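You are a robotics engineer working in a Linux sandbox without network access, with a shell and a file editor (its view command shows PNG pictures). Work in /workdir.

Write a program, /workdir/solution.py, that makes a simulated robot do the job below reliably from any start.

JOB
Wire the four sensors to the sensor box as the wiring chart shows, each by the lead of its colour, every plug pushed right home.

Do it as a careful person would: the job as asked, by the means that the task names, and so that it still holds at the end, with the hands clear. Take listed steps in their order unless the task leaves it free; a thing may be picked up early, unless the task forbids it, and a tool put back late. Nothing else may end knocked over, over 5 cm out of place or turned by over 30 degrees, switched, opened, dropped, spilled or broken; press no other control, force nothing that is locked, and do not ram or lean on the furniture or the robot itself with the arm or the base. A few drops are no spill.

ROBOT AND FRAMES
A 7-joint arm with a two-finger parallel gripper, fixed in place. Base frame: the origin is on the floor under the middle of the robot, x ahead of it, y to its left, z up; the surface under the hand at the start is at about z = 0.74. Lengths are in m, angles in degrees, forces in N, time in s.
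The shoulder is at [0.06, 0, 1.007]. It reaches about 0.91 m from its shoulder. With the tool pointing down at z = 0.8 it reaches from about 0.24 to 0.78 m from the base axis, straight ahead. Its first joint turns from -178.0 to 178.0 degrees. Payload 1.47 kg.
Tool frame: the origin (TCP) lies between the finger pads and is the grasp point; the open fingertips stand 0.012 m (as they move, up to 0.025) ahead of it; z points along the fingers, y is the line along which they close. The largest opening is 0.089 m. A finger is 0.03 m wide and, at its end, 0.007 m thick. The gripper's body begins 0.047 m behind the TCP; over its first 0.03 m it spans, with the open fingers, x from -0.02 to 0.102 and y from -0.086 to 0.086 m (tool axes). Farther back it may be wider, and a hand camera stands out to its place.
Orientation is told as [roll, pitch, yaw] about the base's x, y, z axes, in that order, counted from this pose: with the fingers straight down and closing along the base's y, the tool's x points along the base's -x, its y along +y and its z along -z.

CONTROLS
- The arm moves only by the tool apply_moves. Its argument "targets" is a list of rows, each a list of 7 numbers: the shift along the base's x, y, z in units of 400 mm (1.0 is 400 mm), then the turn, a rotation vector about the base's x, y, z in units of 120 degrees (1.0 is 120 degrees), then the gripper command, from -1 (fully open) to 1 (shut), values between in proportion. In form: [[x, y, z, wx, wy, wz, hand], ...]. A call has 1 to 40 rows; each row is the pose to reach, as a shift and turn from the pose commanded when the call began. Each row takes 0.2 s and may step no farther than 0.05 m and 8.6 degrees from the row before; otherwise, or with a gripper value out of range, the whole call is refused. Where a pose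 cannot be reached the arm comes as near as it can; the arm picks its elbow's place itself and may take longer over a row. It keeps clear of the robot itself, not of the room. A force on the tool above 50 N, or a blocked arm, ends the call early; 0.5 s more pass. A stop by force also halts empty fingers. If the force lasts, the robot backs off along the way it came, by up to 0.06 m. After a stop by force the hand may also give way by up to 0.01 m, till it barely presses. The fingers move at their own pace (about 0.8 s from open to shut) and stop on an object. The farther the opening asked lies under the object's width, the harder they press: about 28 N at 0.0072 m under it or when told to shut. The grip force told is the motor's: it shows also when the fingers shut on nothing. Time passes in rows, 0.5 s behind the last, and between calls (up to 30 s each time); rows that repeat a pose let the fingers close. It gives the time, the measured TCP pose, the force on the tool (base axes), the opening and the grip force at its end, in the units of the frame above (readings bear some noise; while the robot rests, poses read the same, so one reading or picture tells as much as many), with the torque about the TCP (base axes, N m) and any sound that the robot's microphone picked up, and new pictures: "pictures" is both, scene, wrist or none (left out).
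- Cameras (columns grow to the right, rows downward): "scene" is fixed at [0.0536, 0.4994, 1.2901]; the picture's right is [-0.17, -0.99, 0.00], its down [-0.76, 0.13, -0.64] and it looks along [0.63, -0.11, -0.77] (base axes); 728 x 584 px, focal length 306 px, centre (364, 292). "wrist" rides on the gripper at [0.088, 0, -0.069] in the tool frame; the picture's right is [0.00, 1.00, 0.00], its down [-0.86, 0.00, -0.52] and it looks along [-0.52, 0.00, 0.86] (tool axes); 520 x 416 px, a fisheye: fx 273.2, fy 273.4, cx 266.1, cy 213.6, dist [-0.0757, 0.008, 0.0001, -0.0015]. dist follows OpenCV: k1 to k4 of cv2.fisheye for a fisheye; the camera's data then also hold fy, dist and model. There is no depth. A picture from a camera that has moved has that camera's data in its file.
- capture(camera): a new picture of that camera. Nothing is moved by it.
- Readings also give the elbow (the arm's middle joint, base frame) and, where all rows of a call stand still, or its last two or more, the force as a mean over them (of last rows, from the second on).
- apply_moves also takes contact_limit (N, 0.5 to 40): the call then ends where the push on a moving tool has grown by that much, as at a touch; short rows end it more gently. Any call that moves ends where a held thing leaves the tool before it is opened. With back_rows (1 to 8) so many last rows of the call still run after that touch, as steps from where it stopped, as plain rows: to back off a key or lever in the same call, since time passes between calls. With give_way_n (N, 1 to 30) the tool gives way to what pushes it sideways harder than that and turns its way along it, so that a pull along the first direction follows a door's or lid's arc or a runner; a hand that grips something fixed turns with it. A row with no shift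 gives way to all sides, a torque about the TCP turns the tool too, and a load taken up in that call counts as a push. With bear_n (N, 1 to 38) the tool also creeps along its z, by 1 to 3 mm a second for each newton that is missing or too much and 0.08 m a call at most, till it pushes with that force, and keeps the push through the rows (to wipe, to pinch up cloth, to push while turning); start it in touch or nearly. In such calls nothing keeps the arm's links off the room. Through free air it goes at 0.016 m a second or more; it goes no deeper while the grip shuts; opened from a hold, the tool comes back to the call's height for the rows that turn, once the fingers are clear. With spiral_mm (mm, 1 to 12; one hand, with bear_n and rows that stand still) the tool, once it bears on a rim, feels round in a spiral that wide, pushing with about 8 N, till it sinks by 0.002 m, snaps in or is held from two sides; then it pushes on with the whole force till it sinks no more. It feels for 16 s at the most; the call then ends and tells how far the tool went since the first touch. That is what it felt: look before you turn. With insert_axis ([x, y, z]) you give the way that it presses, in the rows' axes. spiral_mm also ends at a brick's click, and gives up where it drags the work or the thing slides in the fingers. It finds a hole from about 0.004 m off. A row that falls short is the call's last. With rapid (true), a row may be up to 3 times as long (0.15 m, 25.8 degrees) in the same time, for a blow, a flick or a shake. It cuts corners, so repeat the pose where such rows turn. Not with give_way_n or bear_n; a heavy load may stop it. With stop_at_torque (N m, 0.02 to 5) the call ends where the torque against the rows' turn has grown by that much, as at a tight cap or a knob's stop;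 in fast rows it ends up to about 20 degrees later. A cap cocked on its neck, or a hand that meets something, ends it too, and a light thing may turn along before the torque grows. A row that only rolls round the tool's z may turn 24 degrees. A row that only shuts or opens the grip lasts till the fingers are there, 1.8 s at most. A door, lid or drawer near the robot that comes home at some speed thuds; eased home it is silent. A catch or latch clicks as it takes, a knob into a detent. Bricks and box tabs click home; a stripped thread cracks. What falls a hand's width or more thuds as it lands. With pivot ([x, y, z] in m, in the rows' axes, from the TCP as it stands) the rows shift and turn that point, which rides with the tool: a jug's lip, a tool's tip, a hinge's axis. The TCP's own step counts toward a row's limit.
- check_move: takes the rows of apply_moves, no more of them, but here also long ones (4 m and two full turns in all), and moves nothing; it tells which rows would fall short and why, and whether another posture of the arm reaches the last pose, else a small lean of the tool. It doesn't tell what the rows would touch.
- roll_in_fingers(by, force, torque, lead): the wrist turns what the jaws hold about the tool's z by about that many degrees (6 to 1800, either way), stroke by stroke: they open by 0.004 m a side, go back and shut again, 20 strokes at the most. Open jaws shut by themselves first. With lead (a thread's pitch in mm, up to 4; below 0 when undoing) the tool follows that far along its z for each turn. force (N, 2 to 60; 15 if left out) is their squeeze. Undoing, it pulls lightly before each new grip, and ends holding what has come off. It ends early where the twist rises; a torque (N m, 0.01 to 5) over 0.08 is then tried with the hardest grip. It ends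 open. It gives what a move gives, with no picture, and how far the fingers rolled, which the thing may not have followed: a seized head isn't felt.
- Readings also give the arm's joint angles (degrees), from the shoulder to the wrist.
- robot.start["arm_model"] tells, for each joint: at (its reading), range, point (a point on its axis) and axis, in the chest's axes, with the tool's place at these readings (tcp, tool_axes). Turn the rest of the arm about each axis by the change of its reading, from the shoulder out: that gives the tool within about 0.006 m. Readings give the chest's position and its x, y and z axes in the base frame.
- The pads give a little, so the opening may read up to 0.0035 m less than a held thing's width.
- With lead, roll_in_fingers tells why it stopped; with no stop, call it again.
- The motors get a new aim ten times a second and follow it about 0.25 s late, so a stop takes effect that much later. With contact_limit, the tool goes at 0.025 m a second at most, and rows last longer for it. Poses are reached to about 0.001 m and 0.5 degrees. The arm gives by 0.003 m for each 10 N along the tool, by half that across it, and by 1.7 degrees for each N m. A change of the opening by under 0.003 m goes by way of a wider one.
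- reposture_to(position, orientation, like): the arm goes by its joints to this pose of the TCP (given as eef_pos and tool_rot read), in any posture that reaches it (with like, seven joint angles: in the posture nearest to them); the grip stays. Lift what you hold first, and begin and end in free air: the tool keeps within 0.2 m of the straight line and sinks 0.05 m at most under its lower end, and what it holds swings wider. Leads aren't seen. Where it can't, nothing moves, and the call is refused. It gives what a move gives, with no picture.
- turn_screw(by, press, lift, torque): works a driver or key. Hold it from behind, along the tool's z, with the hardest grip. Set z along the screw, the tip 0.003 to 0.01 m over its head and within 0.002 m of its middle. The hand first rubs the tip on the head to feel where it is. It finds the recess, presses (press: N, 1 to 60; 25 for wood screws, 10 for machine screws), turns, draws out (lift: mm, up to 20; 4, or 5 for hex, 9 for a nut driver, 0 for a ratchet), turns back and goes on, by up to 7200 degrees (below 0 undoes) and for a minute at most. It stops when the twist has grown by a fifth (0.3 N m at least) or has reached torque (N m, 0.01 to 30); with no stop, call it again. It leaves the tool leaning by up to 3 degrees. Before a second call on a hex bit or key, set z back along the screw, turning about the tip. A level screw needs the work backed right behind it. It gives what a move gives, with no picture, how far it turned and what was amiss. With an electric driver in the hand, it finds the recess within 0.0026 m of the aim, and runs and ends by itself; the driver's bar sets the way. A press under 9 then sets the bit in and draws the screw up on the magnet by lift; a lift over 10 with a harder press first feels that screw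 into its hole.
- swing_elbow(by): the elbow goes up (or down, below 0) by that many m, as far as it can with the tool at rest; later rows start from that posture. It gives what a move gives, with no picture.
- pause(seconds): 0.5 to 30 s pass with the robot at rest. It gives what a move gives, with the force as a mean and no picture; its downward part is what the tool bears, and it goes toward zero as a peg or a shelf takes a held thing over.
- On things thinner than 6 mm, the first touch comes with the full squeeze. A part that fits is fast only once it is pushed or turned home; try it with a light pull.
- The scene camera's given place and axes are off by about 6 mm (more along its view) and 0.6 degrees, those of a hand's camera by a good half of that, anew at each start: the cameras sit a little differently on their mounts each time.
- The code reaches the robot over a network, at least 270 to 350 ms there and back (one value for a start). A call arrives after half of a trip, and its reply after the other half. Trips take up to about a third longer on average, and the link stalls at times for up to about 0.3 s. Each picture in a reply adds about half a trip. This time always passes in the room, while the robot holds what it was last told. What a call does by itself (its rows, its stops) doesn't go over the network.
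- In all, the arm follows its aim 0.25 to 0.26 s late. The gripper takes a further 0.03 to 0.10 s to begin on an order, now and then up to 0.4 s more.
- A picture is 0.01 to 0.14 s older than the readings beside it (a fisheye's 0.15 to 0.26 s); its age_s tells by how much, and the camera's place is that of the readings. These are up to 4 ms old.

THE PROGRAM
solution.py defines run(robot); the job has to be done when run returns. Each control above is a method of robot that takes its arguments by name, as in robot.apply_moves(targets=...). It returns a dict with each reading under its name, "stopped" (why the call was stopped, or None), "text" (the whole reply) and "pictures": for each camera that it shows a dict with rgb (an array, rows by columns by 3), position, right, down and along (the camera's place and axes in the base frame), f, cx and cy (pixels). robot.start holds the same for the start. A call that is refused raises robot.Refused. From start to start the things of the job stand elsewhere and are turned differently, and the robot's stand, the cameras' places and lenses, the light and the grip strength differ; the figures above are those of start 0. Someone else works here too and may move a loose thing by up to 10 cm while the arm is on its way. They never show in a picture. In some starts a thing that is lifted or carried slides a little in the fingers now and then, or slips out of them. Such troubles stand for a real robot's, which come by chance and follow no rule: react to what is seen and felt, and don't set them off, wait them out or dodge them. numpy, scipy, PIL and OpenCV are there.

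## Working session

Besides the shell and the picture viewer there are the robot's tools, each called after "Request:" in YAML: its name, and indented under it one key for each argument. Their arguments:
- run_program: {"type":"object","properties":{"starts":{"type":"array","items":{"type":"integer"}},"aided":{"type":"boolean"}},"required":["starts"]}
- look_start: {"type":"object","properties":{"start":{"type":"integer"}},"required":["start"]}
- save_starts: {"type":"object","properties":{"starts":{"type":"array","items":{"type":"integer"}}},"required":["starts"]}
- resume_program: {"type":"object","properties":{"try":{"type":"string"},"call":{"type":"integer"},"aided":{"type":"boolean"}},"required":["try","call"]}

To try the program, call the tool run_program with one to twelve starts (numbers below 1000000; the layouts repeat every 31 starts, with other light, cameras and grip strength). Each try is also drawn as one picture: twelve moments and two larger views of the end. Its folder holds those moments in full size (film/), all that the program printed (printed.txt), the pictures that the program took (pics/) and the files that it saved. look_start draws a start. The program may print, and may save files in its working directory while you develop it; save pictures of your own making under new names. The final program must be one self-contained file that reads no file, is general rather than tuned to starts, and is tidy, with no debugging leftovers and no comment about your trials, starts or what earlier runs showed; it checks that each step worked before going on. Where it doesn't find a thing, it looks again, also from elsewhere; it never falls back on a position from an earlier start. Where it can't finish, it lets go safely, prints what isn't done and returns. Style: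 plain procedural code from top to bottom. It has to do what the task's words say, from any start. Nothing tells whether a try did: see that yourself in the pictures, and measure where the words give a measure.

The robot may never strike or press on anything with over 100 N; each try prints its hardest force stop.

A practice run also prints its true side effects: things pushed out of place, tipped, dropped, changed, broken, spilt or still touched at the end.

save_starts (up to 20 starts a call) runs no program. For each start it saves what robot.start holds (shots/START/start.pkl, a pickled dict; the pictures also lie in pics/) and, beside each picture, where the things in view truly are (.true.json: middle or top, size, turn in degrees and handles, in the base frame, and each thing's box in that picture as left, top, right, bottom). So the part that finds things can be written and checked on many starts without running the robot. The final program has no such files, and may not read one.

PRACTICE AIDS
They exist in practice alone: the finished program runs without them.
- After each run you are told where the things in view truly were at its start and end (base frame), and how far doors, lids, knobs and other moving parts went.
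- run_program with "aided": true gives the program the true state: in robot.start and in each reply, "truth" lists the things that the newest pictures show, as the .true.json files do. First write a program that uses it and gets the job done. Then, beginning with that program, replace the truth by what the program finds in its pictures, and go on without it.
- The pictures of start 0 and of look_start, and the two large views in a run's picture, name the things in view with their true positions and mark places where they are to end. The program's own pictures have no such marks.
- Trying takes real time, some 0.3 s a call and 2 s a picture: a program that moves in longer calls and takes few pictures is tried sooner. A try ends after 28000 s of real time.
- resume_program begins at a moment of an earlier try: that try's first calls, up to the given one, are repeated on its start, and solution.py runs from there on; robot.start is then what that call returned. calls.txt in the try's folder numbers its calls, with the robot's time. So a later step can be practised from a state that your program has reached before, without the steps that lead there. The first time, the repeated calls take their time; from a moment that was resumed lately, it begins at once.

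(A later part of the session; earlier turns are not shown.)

```bash
cd /workdir && cat build.sh && wc -l src/*.py && cat src/10_head.py src/20_motion.py src/30_camera.py
```

```text
#!/bin/bash
cd /workdir; cat src/*.py > sol.py
if [ "$1" = final ]; then grep -v '# dev$' sol.py > solution.py; else (echo "import numpy; numpy.set_printoptions(legacy='1.25')"; cat sol.py devtail.py) > solution.py; fi
python3 -c "import solution"
  137 src/10_head.py
   99 src/20_motion.py
  154 src/30_camera.py
  179 src/40_row.py
   58 src/45_chart.py
  201 src/50_plugs.py
  297 src/60_plan.py
  304 src/70_act.py
  105 src/90_run.py
 1534 total
"""Wire four sensors to the sensor box as the wiring chart shows.

The hand camera finds the row of devices, calibrates its own mount on the
sockets and reads the chart. Then each plug is found, gripped from above with
the camera over its nose, measured in the fingers and pushed home. A lead's
first plug is lifted till the lead hangs, so that its second plug can be landed
on a clear spot. At the end every plug is pressed once more and looked at.

Row coordinates are (right, into the devices, up), from the point of the bench
under the middle of the box's face.
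"""
import itertools
from collections import Counter
from types import SimpleNamespace

import cv2
import numpy as np
from scipy import ndimage
from scipy.optimize import least_squares, linear_sum_assignment
from scipy.spatial.distance import cdist
from scipy.spatial.transform import Rotation

UP = np.array([0.0, 0.0, 1.0])
BENCH_Z = 0.74

# The hand, in the tool frame.
TOOL_AT_ZERO = np.diag([-1.0, 1.0, -1.0])
CAMERA = np.array([0.088, 0.0, -0.069])
FULL_OPENING = 0.0888
WORK_OPENING = 0.026
CABLE_OPENING = 0.018
PUSH_OPENING = 0.010
FINGER_END = 0.0232
FINGER_HALF_WIDTH = 0.015

# The devices, in row coordinates. Sockets are numbered from left to right.
SOCKET_PLACES = np.array([-0.235, -0.150, -0.063, -0.021, 0.021, 0.063, 0.150, 0.235])
SOCKET_HEIGHT = 0.040
NUMBER_HEIGHT = 0.066
SENSOR_SOCKETS = (0, 1, 6, 7)
SENSOR_COLOURS = ((205, 60, 55), (65, 105, 205), (50, 50, 52), (232, 228, 225))
BOX_SOCKETS = (2, 3, 4, 5)
SOCKET_NAMES = ("DOOR", "FLOW", "BOX 1", "BOX 2", "BOX 3", "BOX 4", "AIR", "TRAY")
DEVICE_BLOCKS = (
    [((-0.088, 0.0, 0.0), (0.088, 0.060, 0.080))]
    + [((s - 0.022, 0.0, 0.0), (s + 0.022, 0.050, 0.078)) for s in SOCKET_PLACES[list(SENSOR_SOCKETS)]]
    + [((-0.245, 0.008, 0.078), (-0.225, 0.042, 0.114)), ((-0.159, -0.005, 0.078), (-0.141, 0.055, 0.107)),
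       ((0.136, 0.011, 0.078), (0.164, 0.039, 0.106)), ((0.227, 0.017, 0.078), (0.243, 0.033, 0.118))]
)

# A plug, by the distance back from its tip.
NOSE_END, COLLAR_END, BODY_END, PLUG_END = 0.010, 0.021, 0.045, 0.054
BODY_MIDDLE = 0.033
SEATED_DEPTH = 0.010
NOSE_RADIUS, BODY_RADIUS = 0.004, 0.0074
CABLE_LENGTH, HALF_LEAD = 0.41, 0.23
LYING_HEIGHT = 0.0076

# The lowest corner of the fingers grips this far behind the tip and under the axis.
GRIP_BACK, GRIP_UNDER = 0.043, 0.006
STAND_OFF = np.array([0.0, -0.05, 0.04])

# Where the nose is tried on a socket, across and up in mm.
PECKS = ((0, 0.5), (0, 2.2), (0, -1.2), (1.5, 0.5), (-1.5, 0.5), (0, 3.9), (0, -2.9), (0, 5.6), (0, -4.6))

# A hanging lead's lower plug is this far behind the hand. A harder pull in N could loosen a plug that is in.
HANG_BEHIND = 0.065
PULL_LIMIT = 4
HOME_FORCE = 16

# The camera's places and leans for looking over the bench, and how they are shifted to look from elsewhere.
LOOKOUTS = (((-0.13, -0.19, 0.30), 20), ((0.0, -0.08, 0.32), 8), ((0.13, -0.19, 0.30), 20))
ELSEWHERE = ((0, 0, 0), (-0.08, -0.03, 0.03), (0.08, -0.03, 0.03), (0, 0.03, -0.04), (0, -0.05, 0.05))
ROUNDS = 45

# Colours as they look where the bench looks like BENCH_RGB, and the hue tolerance in degrees.
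BENCH_RGB = np.array([190.0, 180.0, 160.0])
LEADS = {
    "green": ((73, 153, 92), 28),
    "yellow": ((235, 197, 63), 17),
    "purple": ((133, 88, 178), 20),
    "orange": ((237, 117, 57), 15),
}


class GiveUp(Exception):
    """The job cannot be carried on."""


# ---------------------------------------------------------------- geometry

def unit(v):
    return v / np.linalg.norm(v, axis=-1, keepdims=True)


def level(heading):
    """The horizontal unit vector at this heading in degrees."""
    return np.array([np.cos(np.radians(heading)), np.sin(np.radians(heading)), 0.0])


def heading_of(v):
    return float(np.degrees(np.arctan2(v[1], v[0])))


def wrap(angle):
    return (angle + 180.0) % 360.0 - 180.0


def hand_axes(heading, lean, roll=0.0):
    """Tool axes with the camera's side toward the heading and the fingers leaning that way."""
    turn = Rotation.from_euler("ZXY", [heading, roll, -lean], degrees=True)
    return turn.as_matrix() @ np.diag([1.0, -1.0, -1.0])


def make_row(origin, heading):
    ahead = level(heading)
    return SimpleNamespace(origin=np.asarray(origin, float), heading=heading,
                           axes=np.column_stack([np.cross(ahead, UP), ahead, UP]))


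def from_row(row, points):
    return row.origin + np.asarray(points, float) @ row.axes.T


def to_row(row, points):
    return (np.asarray(points, float) - row.origin) @ row.axes


def block_corners(low, high):
    return np.array([[x, y, z] for x in (low[0], high[0]) for y in (low[1], high[1]) for z in (low[2], high[2])])


def block_distance(points, low, high):
    """Signed distance of points from an axis-parallel block."""
    out = np.maximum(np.asarray(low) - points, points - np.asarray(high))
    return np.linalg.norm(np.maximum(out, 0), axis=-1) + np.minimum(out.max(-1), 0)


# ------------------------------------------------------------------ motion

def tool_pose(job):
    """The measured place and axes of the tool."""
    turn = Rotation.from_euler("xyz", job.reading["tool_rot"], degrees=True)
    return np.array(job.reading["eef_pos"], float), turn.as_matrix() @ TOOL_AT_ZERO


def force_on_tool(job):
    return np.array(job.reading.get("mean force", job.reading["ft_force"]), float)


def send(job, steps, **options):
    """Run rows of (shift, rotation vector in degrees); True unless the robot stopped early."""
    hand = float(np.clip(1 - 2 * job.opening / FULL_OPENING, -1, 1))
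    rows = [[*map(float, shift / 0.4), *map(float, turn / 120), hand] for shift, turn in steps]
    job.reading = job.robot.apply_moves(targets=rows, **options)
    job.snapped = job.snapped or "snap" in str(job.reading.get("heard", ""))
    return job.reading["stopped"] is None


def shift(job, by, step=0.03, hold=1, **options):
    """Move the commanded pose straight by this vector."""
    count = int(np.clip(np.ceil(np.linalg.norm(by) / step), 1, 40 - hold))
    shares = [k / count for k in range(1, count + 1)] + [1.0] * hold
    return send(job, [(share * np.asarray(by, float), np.zeros(3)) for share in shares], **options)


def rows_through(job, poses, step, turn_step):
    """Rows from the present pose through these (place, axes) poses."""
    start, start_axes = tool_pose(job)
    last, last_axes = start, start_axes
    steps = []
    for place, axes in poses:
        turn = Rotation.from_matrix(axes @ last_axes.T).as_rotvec(degrees=True)
        count = int(np.ceil(max(np.linalg.norm(place - last) / step, np.linalg.norm(turn) / turn_step, 1)))
        for share in np.arange(1, count + 1) / count:
            between = Rotation.from_rotvec(turn * share, degrees=True).as_matrix() @ last_axes
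            steps.append((last + (place - last) * share - start,
                          Rotation.from_matrix(between @ start_axes.T).as_rotvec(degrees=True)))
        last, last_axes = place, axes
    return steps


def move(job, poses, step=0.04, turn_step=8.0, hold=1, pictures="none", **options):
    """Move through (place, axes) poses; True unless the robot stopped early."""
    while True:
        steps = rows_through(job, poses[:1], step, turn_step)
        taken = 1
        while taken < len(poses) and len(rows_through(job, poses[:taken + 1], step, turn_step)) + hold <= 40:
            taken += 1
            steps = rows_through(job, poses[:taken], step, turn_step)
        if len(steps) + hold > 40:
            steps, taken = steps[:30], 0
        poses = poses[taken:]
        if not poses:
            return send(job, steps + steps[-1:] * hold, pictures=pictures, **options)
        if not send(job, steps, **options):
            return False


def set_opening(job, opening, rows=3, **options):
    job.opening = opening
    shift(job, np.zeros(3), hold=rows - 1, **options)


def reposture(job, place, axes):
    """Go by the joints to a pose, with the elbow up; False where the robot refuses."""
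    bearing = heading_of(place)
    wrist = float(np.clip(wrap(bearing - heading_of(axes[:, 0])), -170, 170))
    angles = Rotation.from_matrix(axes @ TOOL_AT_ZERO.T).as_euler("xyz", degrees=True)
    try:
        job.reading = job.robot.reposture_to(position=[float(x) for x in place],
                                             orientation=[float(x) for x in angles],
                                             like=[bearing, 0.0, 0.0, 125.0, 0.0, 30.0, wrist])
    except job.robot.Refused:
        return False
    return True


def go_by_joints(job, place, axes):
    if not reposture(job, place, axes):
        move(job, [(place, axes)])


def turn_between(first, second, place):
    """The turn from one heading of the hand to another that the wrist can make near this place."""
    bearing = heading_of(place)
    return wrap(second - bearing) - wrap(first - bearing)


def settle(job, place, axes, within=0.0004):
    """Correct the small error left after a move."""
    move(job, [(place, axes)], hold=2)
    for _ in range(3):
        error = place - tool_pose(job)[0]
        if np.linalg.norm(error) > within:
            shift(job, error, hold=1)

# ---------------------------------------------------------------- pictures

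def with_mount(view, mount):
    """The view with its camera shifted and turned on the mount by these six numbers."""
    axes = view.given_axes @ Rotation.from_rotvec(mount[3:]).as_matrix()
    return SimpleNamespace(**{**vars(view), "place": view.given_place + view.given_axes @ mount[:3], "axes": axes})


def latest_view(job):
    """The hand camera's picture in the last reply, with the calibrated camera."""
    picture = job.reading["pictures"]["wrist"]
    place, axes = tool_pose(job)
    u, _, v = np.linalg.svd(np.column_stack([picture["right"], picture["down"], picture["along"]]))
    view = SimpleNamespace(rgb=np.asarray(picture["rgb"]), tool_place=place, tool_axes=axes,
                           opening=job.reading["gripper_width"], given_place=place + axes @ CAMERA, given_axes=u @ v,
                           focal=np.array([picture["f"], picture.get("fy", picture["f"])]),
                           centre=np.array([picture["cx"], picture["cy"]]), dist=np.array(picture["dist"]))
    return with_mount(view, job.mount)


def capture(job):
    job.reading = {**job.reading, **job.robot.capture(camera="wrist")}
    return latest_view(job)


def camera_pose(place, axes):
    """The tool pose that puts the camera at this place."""
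    return np.asarray(place, float) - axes @ CAMERA, axes


def look_from(job, place, axes, via=()):
    """Take a picture with the camera at this place."""
    if not move(job, [*via, camera_pose(place, axes)], hold=3, pictures="wrist"):
        return capture(job)
    return latest_view(job)


def project(view, points):
    """Pixels of points in the fisheye picture; points behind it land far outside."""
    local = (np.asarray(points) - view.place) @ view.axes
    radius = np.hypot(local[..., 0], local[..., 1]) + 1e-12
    angle = np.arctan2(radius, local[..., 2])
    square, k = angle * angle, view.dist
    bent = angle * (1 + square * (k[0] + square * (k[1] + square * (k[2] + square * k[3]))))
    return view.centre + view.focal * local[..., :2] * (np.where(angle < 1.35, bent, 9.0) / radius)[..., None]


def rays(view, pixels):
    """Unit vectors from the camera through pixels."""
    flat = (np.asarray(pixels, float) - view.centre) / view.focal
    bent = np.linalg.norm(flat, axis=-1, keepdims=True) + 1e-12
    angle, k = bent, view.dist
    for _ in range(8):
        square = angle * angle
        angle = bent / (1 + square * (k[0] + square * (k[1] + square * (k[2] + square * k[3]))))
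    return np.concatenate([np.sin(angle) * flat / bent, np.cos(angle)], -1) @ view.axes.T


def at_height(view, pixels, z):
    """Where the rays through pixels meet a horizontal plane."""
    ray = rays(view, pixels)
    return view.place + ray * (z - view.place[2]) / np.minimum(ray[..., 2:], -1e-3)


def sample(image, pixels):
    """Interpolated values of an image at an array of pixels; zero outside."""
    flat = np.asarray(pixels, np.float32).reshape(-1, 2)
    padded = np.pad(flat, ((0, -len(flat) % 1024), (0, 0))).reshape(-1, 1024, 2)
    values = cv2.remap(np.asarray(image, np.float32), padded, None, cv2.INTER_LINEAR)
    return values.reshape(-1, *image.shape[2:])[:len(flat)].reshape(*pixels.shape[:-1], *image.shape[2:])


def plane_points(corner, across, down, columns, rows):
    """A grid of points laid out like a picture."""
    column, line = np.meshgrid(np.arange(columns), np.arange(rows))
    return np.asarray(corner) + column[..., None] * np.asarray(across) + line[..., None] * np.asarray(down)


def hand_blocks(opening):
    """Blocks in the tool frame that hold the nearly shut gripper and its camera."""
    half, wide = opening / 2, FINGER_HALF_WIDTH
    blocks = [((-0.025, -0.060, -0.100), (0.025, 0.060, -0.047)), ((-0.042, -0.055, -0.200), (0.042, 0.055, -0.100)),
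              ((0.025, -0.030, -0.100), (0.102, 0.030, -0.047))]
    for top, end, thickness in ((0.004, FINGER_END, 0.007), (-0.015, 0.004, 0.012), (-0.028, -0.015, 0.024),
                                (-0.047, -0.028, 0.048)):
        blocks += [((-wide, half, top), (wide, half + thickness, end)),
                   ((-wide, -half - thickness, top), (wide, -half, end))]
    return blocks


def outline(view, shapes, grow=0):
    """A mask of the picture's parts covered by convex shapes, each given by points."""
    mask = np.zeros(view.rgb.shape[:2], np.uint8)
    for points in shapes:
        spread = points[:, None] + (points[None] - points[:, None]) * np.linspace(0, 1, 5)[:, None, None, None]
        pixels = project(view, spread.reshape(-1, 3))
        pixels = pixels[np.abs(pixels - view.centre).max(-1) < 600]
        if len(pixels) > 2:
            cv2.fillConvexPoly(mask, cv2.convexHull(pixels.round().astype(np.int32)), 1)
    return cv2.dilate(mask, np.ones((2 * grow + 1, 2 * grow + 1), np.uint8)) > 0


def clear_of_hand(view):
    """The pixels inside the lens's circle that the hand does not cover."""
    height, width = view.rgb.shape[:2]
    line, column = np.mgrid[:height, :width]
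    inside = np.hypot(column - view.centre[0], line - view.centre[1]) < 0.96 * view.focal[0]
    hand = [view.tool_place + block_corners(*block) @ view.tool_axes.T for block in hand_blocks(view.opening)[3:]]
    return inside & (line < 0.88 * height) & ~outline(view, hand, grow=3)


def chroma(relative):
    """Hue in degrees and strength of colours given relative to the bench's colour."""
    red, green, blue = np.moveaxis(relative, -1, 0)
    a, b = (2 * red - green - blue) / np.sqrt(6), (green - blue) / np.sqrt(2)
    return np.degrees(np.arctan2(b, a)), np.hypot(a, b) / (relative.mean(-1) + 0.12)


def add_colours(view, bench_rgb):
    """Give the view its brightness relative to the bench and, for each lead, how much each pixel shows it."""
    view.relative = view.rgb.astype(np.float32) / np.asarray(bench_rgb, np.float32)
    view.bright = view.relative.mean(-1)
    view.hue, view.strength = chroma(cv2.GaussianBlur(view.relative, (0, 0), 0.6))
    view.shows = {}
    for colour, (rgb, tolerance) in LEADS.items():
        hue, strength = chroma(np.array(rgb) / BENCH_RGB)
        likeness = np.clip((tolerance - np.abs(wrap(view.hue - hue))) / 5 + 0.5, 0, 1)
        view.shows[colour] = (likeness * np.minimum(view.strength / strength, 1.2)).astype(np.float32)
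    return view


def middle_colour(view):
    """The commonest colour in the free middle of the picture, which is the bench in an overview."""
    height, width = view.rgb.shape[:2]
    pixels = view.rgb[height // 6:height * 5 // 9, width // 4:width * 3 // 4].reshape(-1, 3)
    return np.median(pixels[pixels.sum(1) >= np.percentile(pixels.sum(1), 40)], axis=0) + 1


def on_bench(row, points):
    """Which points lie over the part of the bench in front of the devices."""
    local = to_row(row, points)
    return (np.abs(local[..., 0] - 0.02) < 0.29) & (np.abs(local[..., 1] + 0.135) < 0.125)


def colour_view(job, view):
    """Add colours to the view, taking the bench in it as the standard."""
    view.seen = clear_of_hand(view)
    pixels = np.argwhere(view.seen[::4, ::4]) * 4
    pixels = pixels[on_bench(job.row, at_height(view, pixels[:, ::-1], BENCH_Z))]
    if len(pixels) > 300:
        colours = view.rgb[pixels[:, 0], pixels[:, 1]]
        job.bench_rgb = np.median(colours[colours.sum(1) >= np.percentile(colours.sum(1), 40)], axis=0) + 1
    return add_colours(view, job.bench_rgb)
```

```bash
cd /workdir && cat src/70_act.py
```

```text
# --------------------------------------------------- gripping and plugging

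def see_nose(view, tip, axis):
    """The tip of the plug in the fingers, or None."""
    side = unit(np.cross(axis, view.place - tip))
    slides = np.arange(-0.010, 0.0251, 0.0005)

    def brightness(spots):
        points = np.array([tip + (slides[:, None] + a / 1000) * axis + b / 1000 * side for a, b in spots])
        return sample(np.minimum(view.bright, 0.6), project(view, points)).mean(0)

    contrast = (brightness([(2, -2), (2, 2), (-2, -6.5), (-2, 6.5), (-5, -6.5), (-5, 6.5)])
                - brightness([(-1.5, -2), (-1.5, 2), (-5, -2.5), (-5, 2.5)]))
    if contrast.max() < 0.17:
        return None
    tip = tip + slides[contrast.argmax()] * axis
    for _ in range(2):
        points, outward, of_nose = plug_outline(view, tip, axis)
        pixels, normals, found = find_edges(view, "green", tip, axis, 0.002)
        here = project(view, points)
        pixels_per_mm = ((project(view, points + 0.001 * outward) - here) * normals).sum(1)
        misses = ((pixels - here) * normals).sum(1) / pixels_per_mm
        groups = [misses[found & of_nose & (outward @ way > 0.9)] / 1000 for way in (axis, side, -side)]
        if min(len(group) for group in groups) == 0:
            return None
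        ahead, right, left = (np.median(group) for group in groups)
        tip = tip + ahead * axis + (right - left) / 2 * side
    return tip


def measure_tip(job, held):
    """Update the held plug's tip from the last picture; whether its nose was seen."""
    view = colour_view(job, latest_view(job))
    view.free = np.ones_like(view.seen)
    tip = see_nose(view, view.tool_place + view.tool_axes @ (held.tip * [1, 0, 1]),
                   view.tool_axes @ lean_axes(held.lean)[0])
    if tip is not None:
        held.tip = (tip - view.tool_place) @ view.tool_axes
    return tip is not None


def let_go(job, opening=WORK_OPENING):
    """Open the fingers and rise clear of the devices."""
    set_opening(job, opening, rows=4)
    place, axes = tool_pose(job)
    shift(job, -0.012 * axes[:, 2], step=0.006, hold=0, contact_limit=8)
    shift(job, (job.row.origin[2] + 0.17 - place[2]) * UP)


def pick_up(job, scene, grip):
    """Grip a plug; gives how it sits in the fingers, or None with the hand empty."""
    plug = levelled(job, grip.plug)
    place, axes = grip_pose(plug, grip.lean, grip.turn, grip.roll)
    go_by_joints(job, place + 0.15 * UP, axes)
    job.opening = grip.opening
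    move(job, [(place + 0.06 * UP, axes)], hold=3, pictures="wrist")
    view = mark_free(job, colour_view(job, latest_view(job)))
    plug = levelled(job, fit_plug([*scene.views, view], plug.colour, plug.tip, plug.axis))
    plug = levelled(job, fit_plug([view], plug.colour, plug.tip, plug.axis, firmness=100))
    if plug.score < 0.5 or np.linalg.norm(plug.middle - grip.plug.middle) > 0.005:
        print("   hover", round(plug.score, 2), ((plug.middle - grip.plug.middle) * 1000).round(1))  # dev
        shift(job, 0.09 * UP)
        return None
    if not close_on_plug(job, *grip_pose(plug, grip.lean, grip.turn, grip.roll), pictures="wrist"):
        let_go(job, grip.opening)
        return None
    place, axes = tool_pose(job)
    centred = (plug.middle - place) @ axes * [1, 0, 1]
    held = SimpleNamespace(colour=plug.colour, lean=grip.lean, tip=centred + BODY_MIDDLE * lean_axes(grip.lean)[0])
    measure_tip(job, held)
    return held


def come_down(job, place, axes, limit):
    """Come down along the fingers to a pose; False where something is in the way."""
    settle(job, place - 0.04 * axes[:, 2], axes, within=0.0015)
    if move(job, [(place - 0.015 * axes[:, 2], axes)], step=0.005, contact_limit=limit):
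        move(job, [(place, axes)], step=0.005, contact_limit=limit)
    if tool_pose(job)[0][2] - place[2] > 0.004: print("   short", round(tool_pose(job)[0][2] - place[2], 4))  # dev
    return tool_pose(job)[0][2] - place[2] < 0.004


def close_on_plug(job, place, axes, limit=4, **options):
    """Come down to a pose and shut the fingers; whether they then hold a plug."""
    if not come_down(job, place, axes, limit):
        return False
    set_opening(job, 0.0, rows=5, **options)
    if not holds_plug(job): print("   width", job.reading["gripper_width"])  # dev
    return holds_plug(job)


def holds_plug(job):
    return job.opening == 0 and 0.012 < job.reading["gripper_width"] < 0.0172


def holding_pose(held, tip, heading):
    """The tool's pose that puts the held plug's tip here, level and pointing this way."""
    axes = hand_axes(heading, held.lean)
    return tip - axes @ held.tip, axes


def hand_attitude(job):
    """The heading and the lean of the hand."""
    axes = tool_pose(job)[1]
    return heading_of(axes[:, 0]), np.degrees(np.arcsin(axes[2, 0]))


def carry(job, goal, heading, lean, height):
    """Lift what is held over the other leads and bring the hand to a place; False where something holds it back."""
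    place, axes = tool_pose(job)
    start_heading, start_lean = hand_attitude(job)
    turn = turn_between(start_heading, heading, place)
    poses = [(place + 0.05 * UP, axes)]
    for share, turned in ((0.1, 0), (0.25, 0.1), (0.5, 0.4), (0.75, 0.7), (1, 1)):
        between = place + job.row.axes @ ((goal - place) @ job.row.axes * [share, min(2 * share, 1), 0])
        between[2] = job.row.origin[2] + height
        poses.append((between, hand_axes(start_heading + turned * turn, start_lean + turned * (lean - start_lean))))
    return move(job, [*poses, (goal, hand_axes(heading, lean))], step=0.025, contact_limit=PULL_LIMIT)


def carry_hanging(job, held, landing, goal):
    """Lift the whole lead clear, land its other plug, and lay the cable on the way to the goal."""
    place, axes = tool_pose(job)
    heading, lean = hand_attitude(job)
    turn, across = turn_between(heading, job.row.heading, place), to_row(job.row, place)[0]
    over = landing.tip + [0, HANG_BEHIND + 0.01 * min(job.setbacks[held.colour], 4), 0]
    stations = [((across, -0.11, 0.28), 0, lean), ((across, -0.11, 0.38), 0.5, 30), ((across, -0.11, 0.54), 1, 45),
                ((*over[:2], 0.54), 1, 45), ((*over[:2], 0.43), 1, 40),
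                (((over[0] + landing.bend[0]) / 2, -0.12, 0.31), 1, 30), ((landing.bend[0], -0.15, 0.20), 1, held.lean)]
    poses = [(from_row(job.row, spot), hand_axes(heading + share * turn, tilt)) for spot, share, tilt in stations]
    return move(job, [(place + 0.06 * UP, axes), *poses, goal], step=0.025, contact_limit=PULL_LIMIT)


def put_down(job):
    """Lower what the fingers hold till it rests, and let go."""
    place, axes = tool_pose(job)
    lowest = (place + axes @ [-FINGER_HALF_WIDTH, 0, FINGER_END])[2]
    shift(job, (job.row.origin[2] + 0.004 - lowest) * UP, step=0.005, contact_limit=3)
    let_go(job)


def move_aside(job, scene, colour, middle, axis, from_plug):
    """Put the held lead down so that its plug lies clear; the fingers hold it so far from that plug."""
    place, (heading, lean) = tool_pose(job)[0], hand_attitude(job)
    travel, turn = free_place(job, scene, colour, place, middle, axis, CABLE_LENGTH - from_plug)
    print("   aside", (travel @ job.row.axes * 1000).round(), turn)  # dev
    height = min(0.08 + 1.2 * from_plug, 0.33 if tether(job, colour) is None else 0.14)
    spot = (place + travel) * [1, 1, 0] + job.row.origin[2] * UP
    hover = spot + from_plug * level(heading_of(axis) + turn) + height * UP
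    if carry(job, hover, heading + turn, lean, height):
        move(job, [(spot + 0.06 * UP, hand_axes(heading + turn, lean))], step=0.025, contact_limit=PULL_LIMIT)
    else: print("   held back")  # dev
    put_down(job)


def lay_out(job, scene, grip):
    """Take a lead by its cable and lay it so that its plug can be gripped."""
    go_by_joints(job, grip.place + 0.15 * UP, grip.axes)
    job.opening = CABLE_OPENING
    settle(job, grip.place + 0.05 * UP, grip.axes, within=0.001)
    if not move(job, [(grip.place, grip.axes)], step=0.005, contact_limit=3):
        shift(job, 0.0005 * UP)
    set_opening(job, 0.0, rows=5)
    if not 0.0008 < job.reading["gripper_width"] < 0.007:
        print("   cable width", job.reading["gripper_width"], round((tool_pose(job)[0] - grip.place)[2] * 1000, 1))  # dev
        job.missed.append(grip.middle)
        let_go(job)
    elif grip.from_plug < 0.1:
        move_aside(job, scene, grip.colour, grip.plug.middle, grip.plug.axis, grip.from_plug)
    else:
        toward = job.row.origin if grip.plug is None else grip.plug.middle
        axis, from_plug = level(heading_of(toward - grip.middle)), min(grip.from_plug, CABLE_LENGTH / 2)
        move_aside(job, scene, grip.colour, grip.middle + (from_plug + 0.02) * axis, axis, from_plug)


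def tip_offset(job, held, socket):
    """Where the held plug's tip is from a socket's mouth, in row coordinates."""
    place, axes = tool_pose(job)
    return (place + axes @ held.tip - job.sockets[socket]) @ job.row.axes


def measure_in_hand(job, held, socket):
    """Measure the held plug's tip anew, trying against other backgrounds where it doesn't stand out."""
    for aside in ((0, 0, 0), (0.02, -0.015, 0.01), (-0.02, -0.03, 0.01)):
        pose = holding_pose(held, job.sockets[socket] + job.row.axes @ (STAND_OFF + aside), job.row.heading)
        move(job, [pose], step=0.01, hold=3, pictures="wrist")
        before = held.tip  # dev
        if measure_tip(job, held):
            if np.linalg.norm(held.tip - before) > 0.003 or any(aside): print("   nose", aside, ((held.tip - before) * 1000).round(1))  # dev
            return
    print("   no nose", job.reading["gripper_width"])  # dev


def find_hole(job, held, socket):
    """Try the nose on the socket, from the middle outward; gives the line on which it went in, or None."""
    ahead = job.row.axes[:, 1]
    for across, up in PECKS:
        tip = job.sockets[socket] + job.row.axes @ [across, -3.5, up] / 1000
        settle(job, *holding_pose(held, tip, job.row.heading))
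        shift(job, 0.010 * ahead, step=0.001, contact_limit=7)
        if tip_offset(job, held, socket)[1] > 0.0018:
            if (across, up) != PECKS[0]: print("   peck", across, up)  # dev
            return np.array([across, 0, up]) / 1000
        shift(job, -0.004 * ahead)
    print("   no hole", (tip_offset(job, held, socket) * 1000).round(1))  # dev
    return None


def unload(job):
    """Give way to the force on the tool."""
    for _ in range(2):
        shift(job, 0.0003 * force_on_tool(job), hold=2)


def push_home(job, held, socket, line):
    """Push the plug along this line, yielding to the sides, harder than it takes to slide in; gives the depth."""
    ahead, hard = job.row.axes[:, 1], 0
    job.snapped = False
    for _ in range(12):
        aside = 0.0003 * force_on_tool(job) @ job.row.axes - 0.4 * (tip_offset(job, held, socket) - line)
        shift(job, job.row.axes @ [aside[0], 0.0025, aside[2]], step=0.001, hold=2)
        depth = tip_offset(job, held, socket)[1]
        hard += -force_on_tool(job) @ ahead > HOME_FORCE
        if hard > (0 if job.snapped or depth > SEATED_DEPTH - 0.001 else 2):
            break
    unload(job)
    return depth


def resists_pull(job):
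    """Whether the held plug stays where it is under a light pull."""
    stuck = not shift(job, -0.005 * job.row.axes[:, 1], step=0.0005, contact_limit=4)
    unload(job)
    return stuck and holds_plug(job)


def plug_in(job, held, socket, landing):
    """Take the held plug to its socket and push it home; False with the plug still loose."""
    ahead, mouth = job.row.axes[:, 1], job.sockets[socket]
    goal = holding_pose(held, mouth + job.row.axes @ STAND_OFF, job.row.heading)
    if landing is None:
        arrived = carry(job, goal[0], job.row.heading, held.lean, 0.12)
    else:
        arrived = carry_hanging(job, held, landing, goal)
    if not (arrived and holds_plug(job)):
        print("   carry stopped", str(job.reading["stopped"])[:50], (to_row(job.row, tool_pose(job)[0]) * 1000).round())  # dev
        return False
    measure_in_hand(job, held, socket)
    move(job, [holding_pose(held, mouth - 0.008 * ahead, job.row.heading)], step=0.01, contact_limit=6)
    line = find_hole(job, held, socket)
    if line is not None:
        depth = push_home(job, held, socket, line)
        if not job.snapped: print("   no snap", depth)  # dev
        if job.snapped or (depth > SEATED_DEPTH - 0.001 and resists_pull(job)):
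            return True
    shift(job, -0.03 * ahead, step=0.003)
    return False


def hover_over(job, place, axes, opening):
    """Bring the open hand over a pose at a socket."""
    job.opening = opening
    if np.linalg.norm(tool_pose(job)[0] - place) > 0.2:
        go_by_joints(job, place + 0.13 * UP, axes)
    move(job, [(place + 0.07 * UP, axes)])


def press_again(job, socket):
    """Push a plug home by the back of its body, astride its cable, or note that the socket is empty after all."""
    ahead = job.row.axes[:, 1]
    held = SimpleNamespace(lean=20, tip=[FINGER_HALF_WIDTH, 0, FINGER_END] + BODY_END * lean_axes(20)[0])
    place, axes = holding_pose(held, job.sockets[socket] - 0.001 * (ahead + UP), job.row.heading)
    job.presses[socket] += 1
    hover_over(job, place, axes, CABLE_OPENING)
    if come_down(job, place, axes, limit=5):
        job.opening = PUSH_OPENING
        settle(job, place, axes)
        if shift(job, (SEATED_DEPTH + 0.008) * ahead, step=0.002, contact_limit=4):
            print("   empty", socket)  # dev
            del job.plugged[socket]
        else:
            first = tip_offset(job, held, socket)  # dev
            job.depths[socket] = push_home(job, held, socket, -0.001 * UP)
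            if abs(job.depths[socket] - first[1]) > 0.0015: print("   press", socket, (first * 1000).round(1), round(job.depths[socket] * 1000, 1), job.snapped)  # dev
        shift(job, -0.003 * ahead)
    let_go(job, CABLE_OPENING)


def pull_out(job, socket):
    """Unplug a plug and keep hold of it; None with the hand empty."""
    ahead, tip = job.row.axes[:, 1], seated_tip(job, socket)
    place, axes = grip_pose(SimpleNamespace(middle=tip - BODY_MIDDLE * ahead, axis=ahead), 20)
    held = SimpleNamespace(colour=job.plugged[socket], lean=20, tip=(tip - place) @ axes)
    hover_over(job, place, axes, WORK_OPENING)
    if close_on_plug(job, place, axes, limit=8):
        shift(job, -0.035 * ahead, step=0.002, contact_limit=30)
        print("   pulled", (tip_offset(job, held, socket) * 1000).round(1), job.reading["gripper_width"])  # dev
        if tip_offset(job, held, socket)[1] < -0.005 and holds_plug(job):
            del job.plugged[socket]
            return held
    let_go(job)
    return None
```

```bash
cd /workdir && cat src/90_run.py src/60_plan.py
```

```text
# ----------------------------------------------------------------- the job

def fit_held_plug(job, scene, held, socket, landing):
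    """Plug in the held plug; where that fails, put it down again."""
    if plug_in(job, held, socket, landing):
        job.plugged[socket] = held.colour
        job.missed.clear()
        let_go(job)
        if not job.snapped:
            press_again(job, socket)
        return
    job.setbacks[held.colour] += 1
    if job.reading["gripper_width"] < 0.002:
        let_go(job)
        return
    place, axes = tool_pose(job)
    axis = axes @ lean_axes(held.lean)[0]
    move_aside(job, scene, held.colour, place + axes @ held.tip - BODY_MIDDLE * axis, axis, 0.0)


def work_on(job, scene, grip):
    """Take one step: lay a lead out, plug in a loose plug, or lay a half-done lead afresh."""
    if grip.kind == "cable":
        print("cable", grip.colour, (to_row(job.row, grip.middle) * 1000).round(), round(grip.from_plug, 3), round(grip.cost, 1))  # dev
        job.moves[grip.colour] += 1
        lay_out(job, scene, grip)
    elif grip.kind == "plug":
        print(grip.colour, SOCKET_NAMES[grip.socket], (to_row(job.row, grip.plug.tip) * 1000).round(), round(wrap(heading_of(grip.plug.axis) - job.row.heading)), round(grip.cost, 1), 'R' * bool(grip.roll))  # dev
        held = pick_up(job, scene, grip)
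        if held is None:
            job.missed.append(grip.plug.middle)
        else:
            fit_held_plug(job, scene, held, grip.socket, grip.landing)
    else:
        print("afresh", grip.colour)  # dev
        job.moves[grip.colour] = 0
        job.setbacks[grip.colour] += 2
        job.missed += [plug.middle for plug in scene.plugs if plug.colour == grip.colour]
        socket = seated_socket(job, grip.colour)
        held = pull_out(job, socket)
        if held is not None:
            fit_held_plug(job, scene, held, socket, plan_landing(job, scene, grip.colour, socket))


def wire_up(job):
    """Look, take the best step, and look again, till every plug is in and has been pressed home once more."""
    fruitless = 0
    for _ in range(ROUNDS):
        print(_, end=" ")  # dev
        scene = look_over_bench(job, ELSEWHERE[fruitless])
        all_in = len(job.plugged) == len(SOCKET_PLACES)
        to_press = [socket for socket in sorted(job.plugged)
                    if job.presses[socket] < all_in + (socket in scene.doubtful)]
        if to_press:
            print("press", to_press, [job.seat[s] for s in scene.doubtful])  # dev
            for socket in to_press:
                press_again(job, socket)
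            continue
        if all_in:
            for socket in scene.doubtful:
                print(f"The plug in {SOCKET_NAMES[socket]} was pressed, but could not be seen to be right home.")
            return
        grip = choose_grip(job, scene)
        if grip is not None:
            fruitless = 0
            job.presses.clear()
            work_on(job, scene, grip)
        elif fruitless + 1 < len(ELSEWHERE):
            print("nothing to grip")  # dev
            fruitless += 1
            job.missed.clear()
        else:
            raise GiveUp("no loose lead was found where it can be gripped")
    raise GiveUp("too many steps failed")


def withdraw(job):
    """Put down what the fingers may hold, and rise clear."""
    try:
        if job.opening == 0:
            put_down(job)
        shift(job, max(BENCH_Z + 0.22 - tool_pose(job)[0][2], 0) * UP)
    except job.robot.Refused as refusal:
        print(f"The hand could not be withdrawn: {refusal}")


def run(robot):
    job = SimpleNamespace(robot=robot, reading=robot.start, opening=FULL_OPENING, snapped=False, mount=np.zeros(6),
                          plugged={}, depths={}, missed=[], presses=Counter(), setbacks=Counter(), moves=Counter())
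    job.seat = {}  # dev
    try:
        find_row(job)
        views = survey_sockets(job)
        job.robot.saved = dict(row=job.row, mount=job.mount, sockets=job.sockets)  # dev
        job.wiring = find_wiring(job, views[0])
        wire_up(job)
    except (GiveUp, robot.Refused) as reason:
        withdraw(job)
        empty = [name for socket, name in enumerate(SOCKET_NAMES) if socket not in job.plugged]
        print(f"Not finished: {reason}. Without a plug: {', '.join(empty) or 'no socket'}.")
        return
    print("All four sensors are wired to the box.")
    print([float(job.seat[s][0]) for s in range(8)], [round(float(job.depths.get(s, 0)) * 1000, 1) for s in range(8)])  # dev


# ---------------------------------------------------------- choosing grips

def plug_skin(tip, axis):
    """Points on a plug's surface."""
    side = unit(np.cross(axis, UP))
    angles = np.arange(5)[:, None] * np.pi / 4
    ring = np.cos(angles) * side + np.sin(angles) * np.cross(side, axis)
    return np.concatenate([tip - back * axis + ring * (BODY_RADIUS if NOSE_END < back < BODY_END else NOSE_RADIUS)
                           for back in np.arange(0, PLUG_END, 0.004)])


def fixed_points(job):
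    """Points on the devices and on the plugs that sit in them."""
    parts = [plug_skin(seated_tip(job, socket), job.row.axes[:, 1]) for socket in job.plugged]
    for low, high in DEVICE_BLOCKS:
        spans = [np.linspace(a, b, int((b - a) / 0.005) + 2) for a, b in zip(low, high)]
        points = np.stack(np.meshgrid(*spans), -1).reshape(-1, 3)
        parts.append(from_row(job.row, points[block_distance(points, low, high) > -1e-6]))
    return np.concatenate(parts)


def clearances(points, place, axes, opening):
    """How far each point is from the hand at this pose."""
    local = (points - place) @ axes
    return np.min([block_distance(local, *block) for block in hand_blocks(opening)], axis=0)


def crowding(points, place, axes, opening):
    """How much of these loose things the fingers would land on or shut on."""
    local = (points - place) @ axes
    between = ((-FINGER_HALF_WIDTH, -opening / 2, -0.047), (FINGER_HALF_WIDTH, opening / 2, FINGER_END))
    gaps = np.minimum(clearances(points, place, axes, opening), block_distance(local, *between))
    return float(np.clip(1 - gaps / 0.002, 0, 1).sum())


def lies_flat(job, plug):
    return plug.middle[2] - job.row.origin[2] < LYING_HEIGHT + 0.0018 and abs(plug.axis[2]) < 0.16


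def grip_pose(plug, lean, turn=0, roll=0):
    """The tool's pose for gripping a plug's body, with the camera over its nose."""
    pitch = np.degrees(np.arcsin(plug.axis[2]))
    axes = hand_axes(heading_of(plug.axis) + turn, lean + pitch, roll)
    along, up = lean_axes(lean)
    under = GRIP_UNDER - 0.002 * bool(roll)
    middle = [-FINGER_HALF_WIDTH, 0, FINGER_END] + under * up + (GRIP_BACK - BODY_MIDDLE) * along
    return plug.middle - axes @ middle, axes


def lean_axes(lean):
    """A level plug's axis and the upward direction, in the frame of a hand that leans so much."""
    sin, cos = np.sin(np.radians(lean)), np.cos(np.radians(lean))
    return np.array([cos, 0, sin]), np.array([sin, 0, -cos])


def levelled(job, plug):
    """The plug, set exactly on the bench if it lies about flat."""
    if not lies_flat(job, plug):
        return plug
    middle, axis = np.array([*plug.middle[:2], job.row.origin[2] + LYING_HEIGHT]), level(heading_of(plug.axis))
    return SimpleNamespace(**{**vars(plug), "middle": middle, "axis": axis, "tip": middle + BODY_MIDDLE * axis})


def loose_points(scene, plug):
    """Points on the other loose plugs, and points on the cables apart from this plug."""
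    skins = [plug_skin(other.tip, other.axis) for other in scene.plugs if other is not plug]
    own = scene.cables[plug.colour]
    back = np.clip((plug.tip - own) @ plug.axis, 0, PLUG_END + 0.015)
    cables = [own[np.linalg.norm(own - plug.tip + back[:, None] * plug.axis, axis=1) > 0.016]]
    cables += [points for colour, points in scene.cables.items() if colour != plug.colour]
    return np.reshape(skins, (-1, 3)), np.concatenate(cables)


def failed_near(job, point):
    """How many grips have failed at about this point."""
    return sum(np.linalg.norm(point - spot) < 0.015 for spot in job.missed)


def wrist_reaches(place, axes):
    return abs(wrap(heading_of(axes[:, 0]) - heading_of(place))) < 169


def near_to(points, middle, radius):
    return points[np.linalg.norm(points - middle, axis=1) < radius]


def plan_grip(job, scene, plug):
    """The cheapest way to grip a plug, or None where the hand has no room."""
    fixed = near_to(fixed_points(job), plug.middle, 0.2)
    plugs, cables = (near_to(points, plug.middle, 0.1) for points in loose_points(scene, plug))
    grips = []
    for lean, turn, roll in itertools.product((20, 30), (0, -12, 12), (0, -12, 12)):
        opening = WORK_OPENING + 0.003 * bool(turn)
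        place, axes = grip_pose(levelled(job, plug), lean, turn, roll)
        cost = (0.6 * crowding(plugs, place, axes, opening) + 0.15 * crowding(cables, place, axes, opening)
                + abs(turn) / 8 + abs(roll) / 5 + (lean - 20) / 10 + 5 * failed_near(job, plug.middle))
        if cost < 6.5 and wrist_reaches(place, axes):
            grips.append(SimpleNamespace(kind="plug", colour=plug.colour, plug=plug, place=place, axes=axes, lean=lean,
                                         turn=turn, roll=roll, opening=opening, cost=cost))
    return next((grip for grip in sorted(grips, key=lambda grip: grip.cost)
                 if clearances(fixed, grip.place, grip.axes, grip.opening).min(initial=1) > 0.003), None)


def seated_socket(job, colour):
    """A socket that holds a plug of this lead, or None."""
    return next((socket for socket, plugged in job.plugged.items() if plugged == colour), None)


def tether(job, colour):
    """Where the cable leaves the lead's plug that is in, or None."""
    socket = seated_socket(job, colour)
    return None if socket is None else seated_tip(job, socket) - PLUG_END * job.row.axes[:, 1]


def trace_cable(points, plug):
    """The cable's course from a plug on, and the length of cable up to each point of it."""
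    path, way = [plug.tip - PLUG_END * plug.axis], unit(-plug.axis[:2])
    for _ in range(50):
        offsets = points - path[-1]
        far = np.linalg.norm(offsets[:, :2], axis=1) + 1e-9
        straight = offsets[:, :2] @ way / far
        for reach, cone in ((0.012, 0.6), (0.024, 0.85), (0.04, 0.93)):
            ahead = (far > 0.005) & (far < reach) & (straight > cone) & (np.abs(offsets[:, 2]) < 0.008 + far)
            if ahead.sum() > 1:
                break
        else:
            break
        path.append(np.average(points[ahead], axis=0, weights=np.exp(8 * straight[ahead])))
        way = unit(0.4 * way + 0.6 * unit((path[-1] - path[-2])[:2]))
    return np.array(path), np.cumsum(np.linalg.norm(np.diff(path, axis=0, prepend=path[:1]), axis=1))


def socket_for(job, scene, plug):
    """The socket for this plug, such that the bend in the lead does not have to turn over."""
    left, right = sorted(job.wiring[plug.colour])
    if left in job.plugged or right in job.plugged:
        return right if left in job.plugged else left
    path, length = trace_cable(scene.cables[plug.colour], plug)
    bend = wrap(np.diff([heading_of(step) for step in np.diff(path[(length > 0.1) & (length < 0.3)], axis=0)])).sum()
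    if abs(bend) < 90:
        others = [other.middle for other in scene.plugs if other.colour == plug.colour and other is not plug]
        bend = np.cross(others[0] - plug.middle, plug.axis)[2] if others else 0
    return right if bend < 0 else left


def plan_cable_grip(job, scene, colour):
    """Where to take a lead by its cable, as near as may be to a loose plug; None where nowhere."""
    points, anchor = scene.cables[colour], tether(job, colour)
    plugs = [plug for plug in scene.plugs if plug.colour == colour]
    from_plug, owners = np.full(len(points), 0.25), np.full(len(points), None)
    for plug in plugs:
        path, length = trace_cable(points, plug)
        gaps = cdist(points, path)
        along = np.where(gaps.min(1) < 0.008, length[gaps.argmin(1)], np.inf)
        owners[along < from_plug] = plug
        from_plug = np.minimum(from_plug, along)
    if anchor is not None:
        from_plug[(from_plug > 0.13) | (np.linalg.norm(points - anchor, axis=1) < 0.06)] = np.inf
    fixed, grips = fixed_points(job), []
    loose = np.concatenate([np.zeros((0, 3))] + [plug_skin(plug.tip, plug.axis) for plug in scene.plugs]
                           + [cable for other, cable in scene.cables.items() if other != colour])
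    for index in np.argsort(from_plug)[:np.isfinite(from_plug).sum():2]:
        section = near_to(points, points[index], 0.016)
        middle = section.mean(0)
        _, spread, ways = np.linalg.svd(section - middle)
        if (len(section) < 7 or np.ptp(section @ ways[0]) < 0.02 or spread[1] > 0.35 * spread[0]
                or abs(ways[0, 2]) > 0.45):
            continue
        beside = points[np.linalg.norm(np.cross(points - middle, ways[0]), axis=1) > 0.007]
        near = near_to(np.concatenate([loose, beside]), middle, 0.08)
        place = middle + (FINGER_END + max(0.0005 - to_row(job.row, middle)[2], -0.007)) * UP
        for way in (ways[0], -ways[0]):
            axes = hand_axes(heading_of(way), 0)
            room = clearances(near_to(fixed, middle, 0.2), place, axes, CABLE_OPENING).min(initial=1)
            if room > 0.004 and wrist_reaches(place, axes):
                cost = (0.5 * crowding(near, place, axes, CABLE_OPENING) + 40 * abs(from_plug[index] - 0.03)
                        + abs(wrap(heading_of(way) - job.row.heading)) / 180 + 10 * failed_near(job, middle))
                grips.append(SimpleNamespace(kind="cable", colour=colour, plug=owners[index], middle=middle,
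                                             place=place, axes=axes, from_plug=from_plug[index], cost=cost))
    return min(grips, key=lambda grip: grip.cost, default=None)


def room_for_plug(job, scene, colour, middles, way):
    """How clear of the other leads a plug would lie at these places, all in row coordinates."""
    seated = [seated_tip(job, socket) - back * job.row.axes[:, 1] for socket in job.plugged for back in (0.025, 0.05)]
    others = to_row(job.row, np.concatenate(
        [points for other, points in scene.cables.items() if other != colour]
        + [plug_skin(plug.tip, plug.axis)[::5] for plug in scene.plugs if plug.colour != colour]
        + [np.reshape([*seated, *job.missed, job.row.origin], (-1, 3))]))
    gaps = [cdist((middles + along * way)[:, :2], others[:, :2]) - 0.4 * others[:, 2] for along in (-0.02, 0, 0.02)]
    return np.minimum(np.min(gaps, axis=(0, 2)), 0.04)


def plan_landing(job, scene, colour, socket):
    """Where the hanging plug is to land when the other goes into this socket, and where the lead's bend will lie."""
    side = 1 if socket == min(job.wiring[colour]) else -1
    slides, landings = np.linspace(-0.05, 0.05, 11), []
    bends = np.column_stack([SOCKET_PLACES[socket] + slides, np.full(11, -0.235), np.zeros(11)])
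    for angle in range(30, 61, 5):
        way = level(90 - side * angle)
        tips = bends + HALF_LEAD * way
        score = (room_for_plug(job, scene, colour, tips - BODY_MIDDLE * way, way) - 0.08 * np.abs(slides)
                 - abs(angle - 45) / 5000 - np.maximum(np.abs(tips[:, 0]) - 0.27, 0))
        best = score.argmax()
        landings.append(SimpleNamespace(tip=tips[best], bend=bends[best], score=score[best]))
    return max(landings, key=lambda landing: landing.score)


def free_place(job, scene, colour, held, middle, axis, slack):
    """The shortest move and turn of a lead, held at this point, that leaves its plug lying clear."""
    held, middle, axis = to_row(job.row, held), to_row(job.row, middle), axis @ job.row.axes
    spots = plane_points([-0.25, -0.085, 0], [0.01, 0, 0], [0, -0.01, 0], 53, 12).reshape(-1, 3)
    anchor, moves = tether(job, colour), []
    for turn in (0, 25, -25, 50, -50):
        spin = Rotation.from_euler("z", turn, degrees=True)
        way, holds = level(heading_of(axis) + turn), spots + spin.apply(held - middle) * [1, 1, 0]
        travel = (holds - held) * [1, 1, 0]
        score = room_for_plug(job, scene, colour, spots, way)
        score -= 0.05 * np.linalg.norm(travel, axis=1) + abs(turn) / 15000
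        score -= np.maximum(block_distance(holds, (-0.29, -0.21, -1), (0.30, -0.07, 1)), 0)
        if anchor is None:
            score -= 0.3 * np.maximum(block_distance(spots - HALF_LEAD * way, (-0.31, -0.23, -1), (0.33, 0, 1)), 0)
            score -= 0.05 * np.maximum(-travel @ axis, 0)
        else:
            score -= np.maximum(np.linalg.norm(from_row(job.row, holds) - anchor, axis=1) + 0.08 - slack, 0)
            score -= abs(wrap(heading_of(way) - 90)) / 30000
        moves.append((score.max(), job.row.axes @ travel[score.argmax()], turn))
    return max(moves, key=lambda move: move[0])[1:]


def lead_points(scene, colour):
    """Points along a lead's cable and its loose plugs."""
    backs = np.arange(0.002, PLUG_END, 0.003)[:, None]
    return np.concatenate([scene.cables[colour]]
                          + [plug.tip - backs * plug.axis for plug in scene.plugs if plug.colour == colour])


def holds_down(job, other, lead):
    """Whether another lead lies on this one; of two that are woven together, the outer one counts as on top."""
    above, below = np.nonzero(cdist(other[:, :2], lead[:, :2]) < 0.008)
    if len(above) == 0:
        return False
    over = np.clip(other[above, 2] - lead[below, 2], -0.005, 0.005).sum() / (len(above) + 10)
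    return over > 0.0008 * np.sign((other.mean(0) - lead.mean(0)) @ job.row.axes[:, 1])


def wired_course(job, colour):
    """Where a lead's cable will lie once both its plugs are in, in the plane of the bench."""
    left, right = np.sort(SOCKET_PLACES[list(job.wiring[colour])])
    half, share = (right - left) / 2, np.linspace(-1, 1, 81)
    depth = 0.92 * np.sqrt(max(CABLE_LENGTH ** 2 / 4 - half ** 2, 0)) * np.sqrt(1 - np.abs(share))
    return from_row(job.row, np.column_stack([left + half + half * share, -0.044 - depth, 0 * share]))[:, :2]


def order_costs(job, points, grips):
    """For each loose lead, how much the others will be in each other's way if it is wired first."""
    colours = list(points)
    courses = {colour: wired_course(job, colour) for colour in colours}
    pairs = list(itertools.permutations(colours, 2))
    crosses = {(a, b): cdist(courses[a], points[b][:, :2]).min() < 0.01 for a, b in pairs}
    pinned = {(a, b): holds_down(job, points[b], points[a]) for a, b in pairs}
    costs = dict.fromkeys(colours, np.inf)
    for order in filter(None, itertools.permutations(colours)):
        cost = 0
        for k, colour in enumerate(order):
            crossings = sum(crosses[earlier, colour] for earlier in order[:k])
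            covered = all(any(cdist(courses[earlier], grip.plug.middle[None, :2]).min() < 0.025
                              for earlier in order[:k]) for grip in grips[colour])
            cost += crossings * (6 if covered else 1) + 30 * any(pinned[colour, later] for later in order[k + 1:])
        costs[order[0]] = min(costs[order[0]], cost)
    return costs


def choose_grip(job, scene):
    """The next step: a grip on a plug or on a cable, or laying a half-done lead afresh; None if there is none."""
    count = {colour: list(job.plugged.values()).count(colour) for colour in LEADS}
    grips = {colour: list(filter(None, (plan_grip(job, scene, plug) for plug in scene.plugs if plug.colour == colour)))
             for colour in LEADS if count[colour] < 2}
    loose = {colour: lead_points(scene, colour) for colour in grips if count[colour] == 0}
    ranks = order_costs(job, {colour: points for colour, points in loose.items() if len(points)}, grips)
    ranks = {colour: cost - min(ranks.values()) for colour, cost in ranks.items()}
    ranks.update({colour: -20 for colour in grips if count[colour] == 1})
    ranked = []
    for colour, rank in ranks.items():
        rank += 1.5 * job.setbacks[colour]
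        if count[colour]:
            ranked.append((rank + 14, SimpleNamespace(kind="afresh", colour=colour)))
        for grip in grips[colour]:
            grip.socket = socket_for(job, scene, grip.plug)
            grip.landing = None if count[colour] else plan_landing(job, scene, colour, grip.socket)
            ranked.append((rank + 0.5 * grip.cost + (0 if count[colour] else 4 - 100 * grip.landing.score), grip))
        cable = None if grips[colour] else plan_cable_grip(job, scene, colour)
        if cable is not None:
            ranked.append((rank + 7 + 0.5 * cable.cost + 2 * job.moves[colour], cable))
    return min(ranked, key=lambda entry: entry[0], default=(0, None))[1]
```

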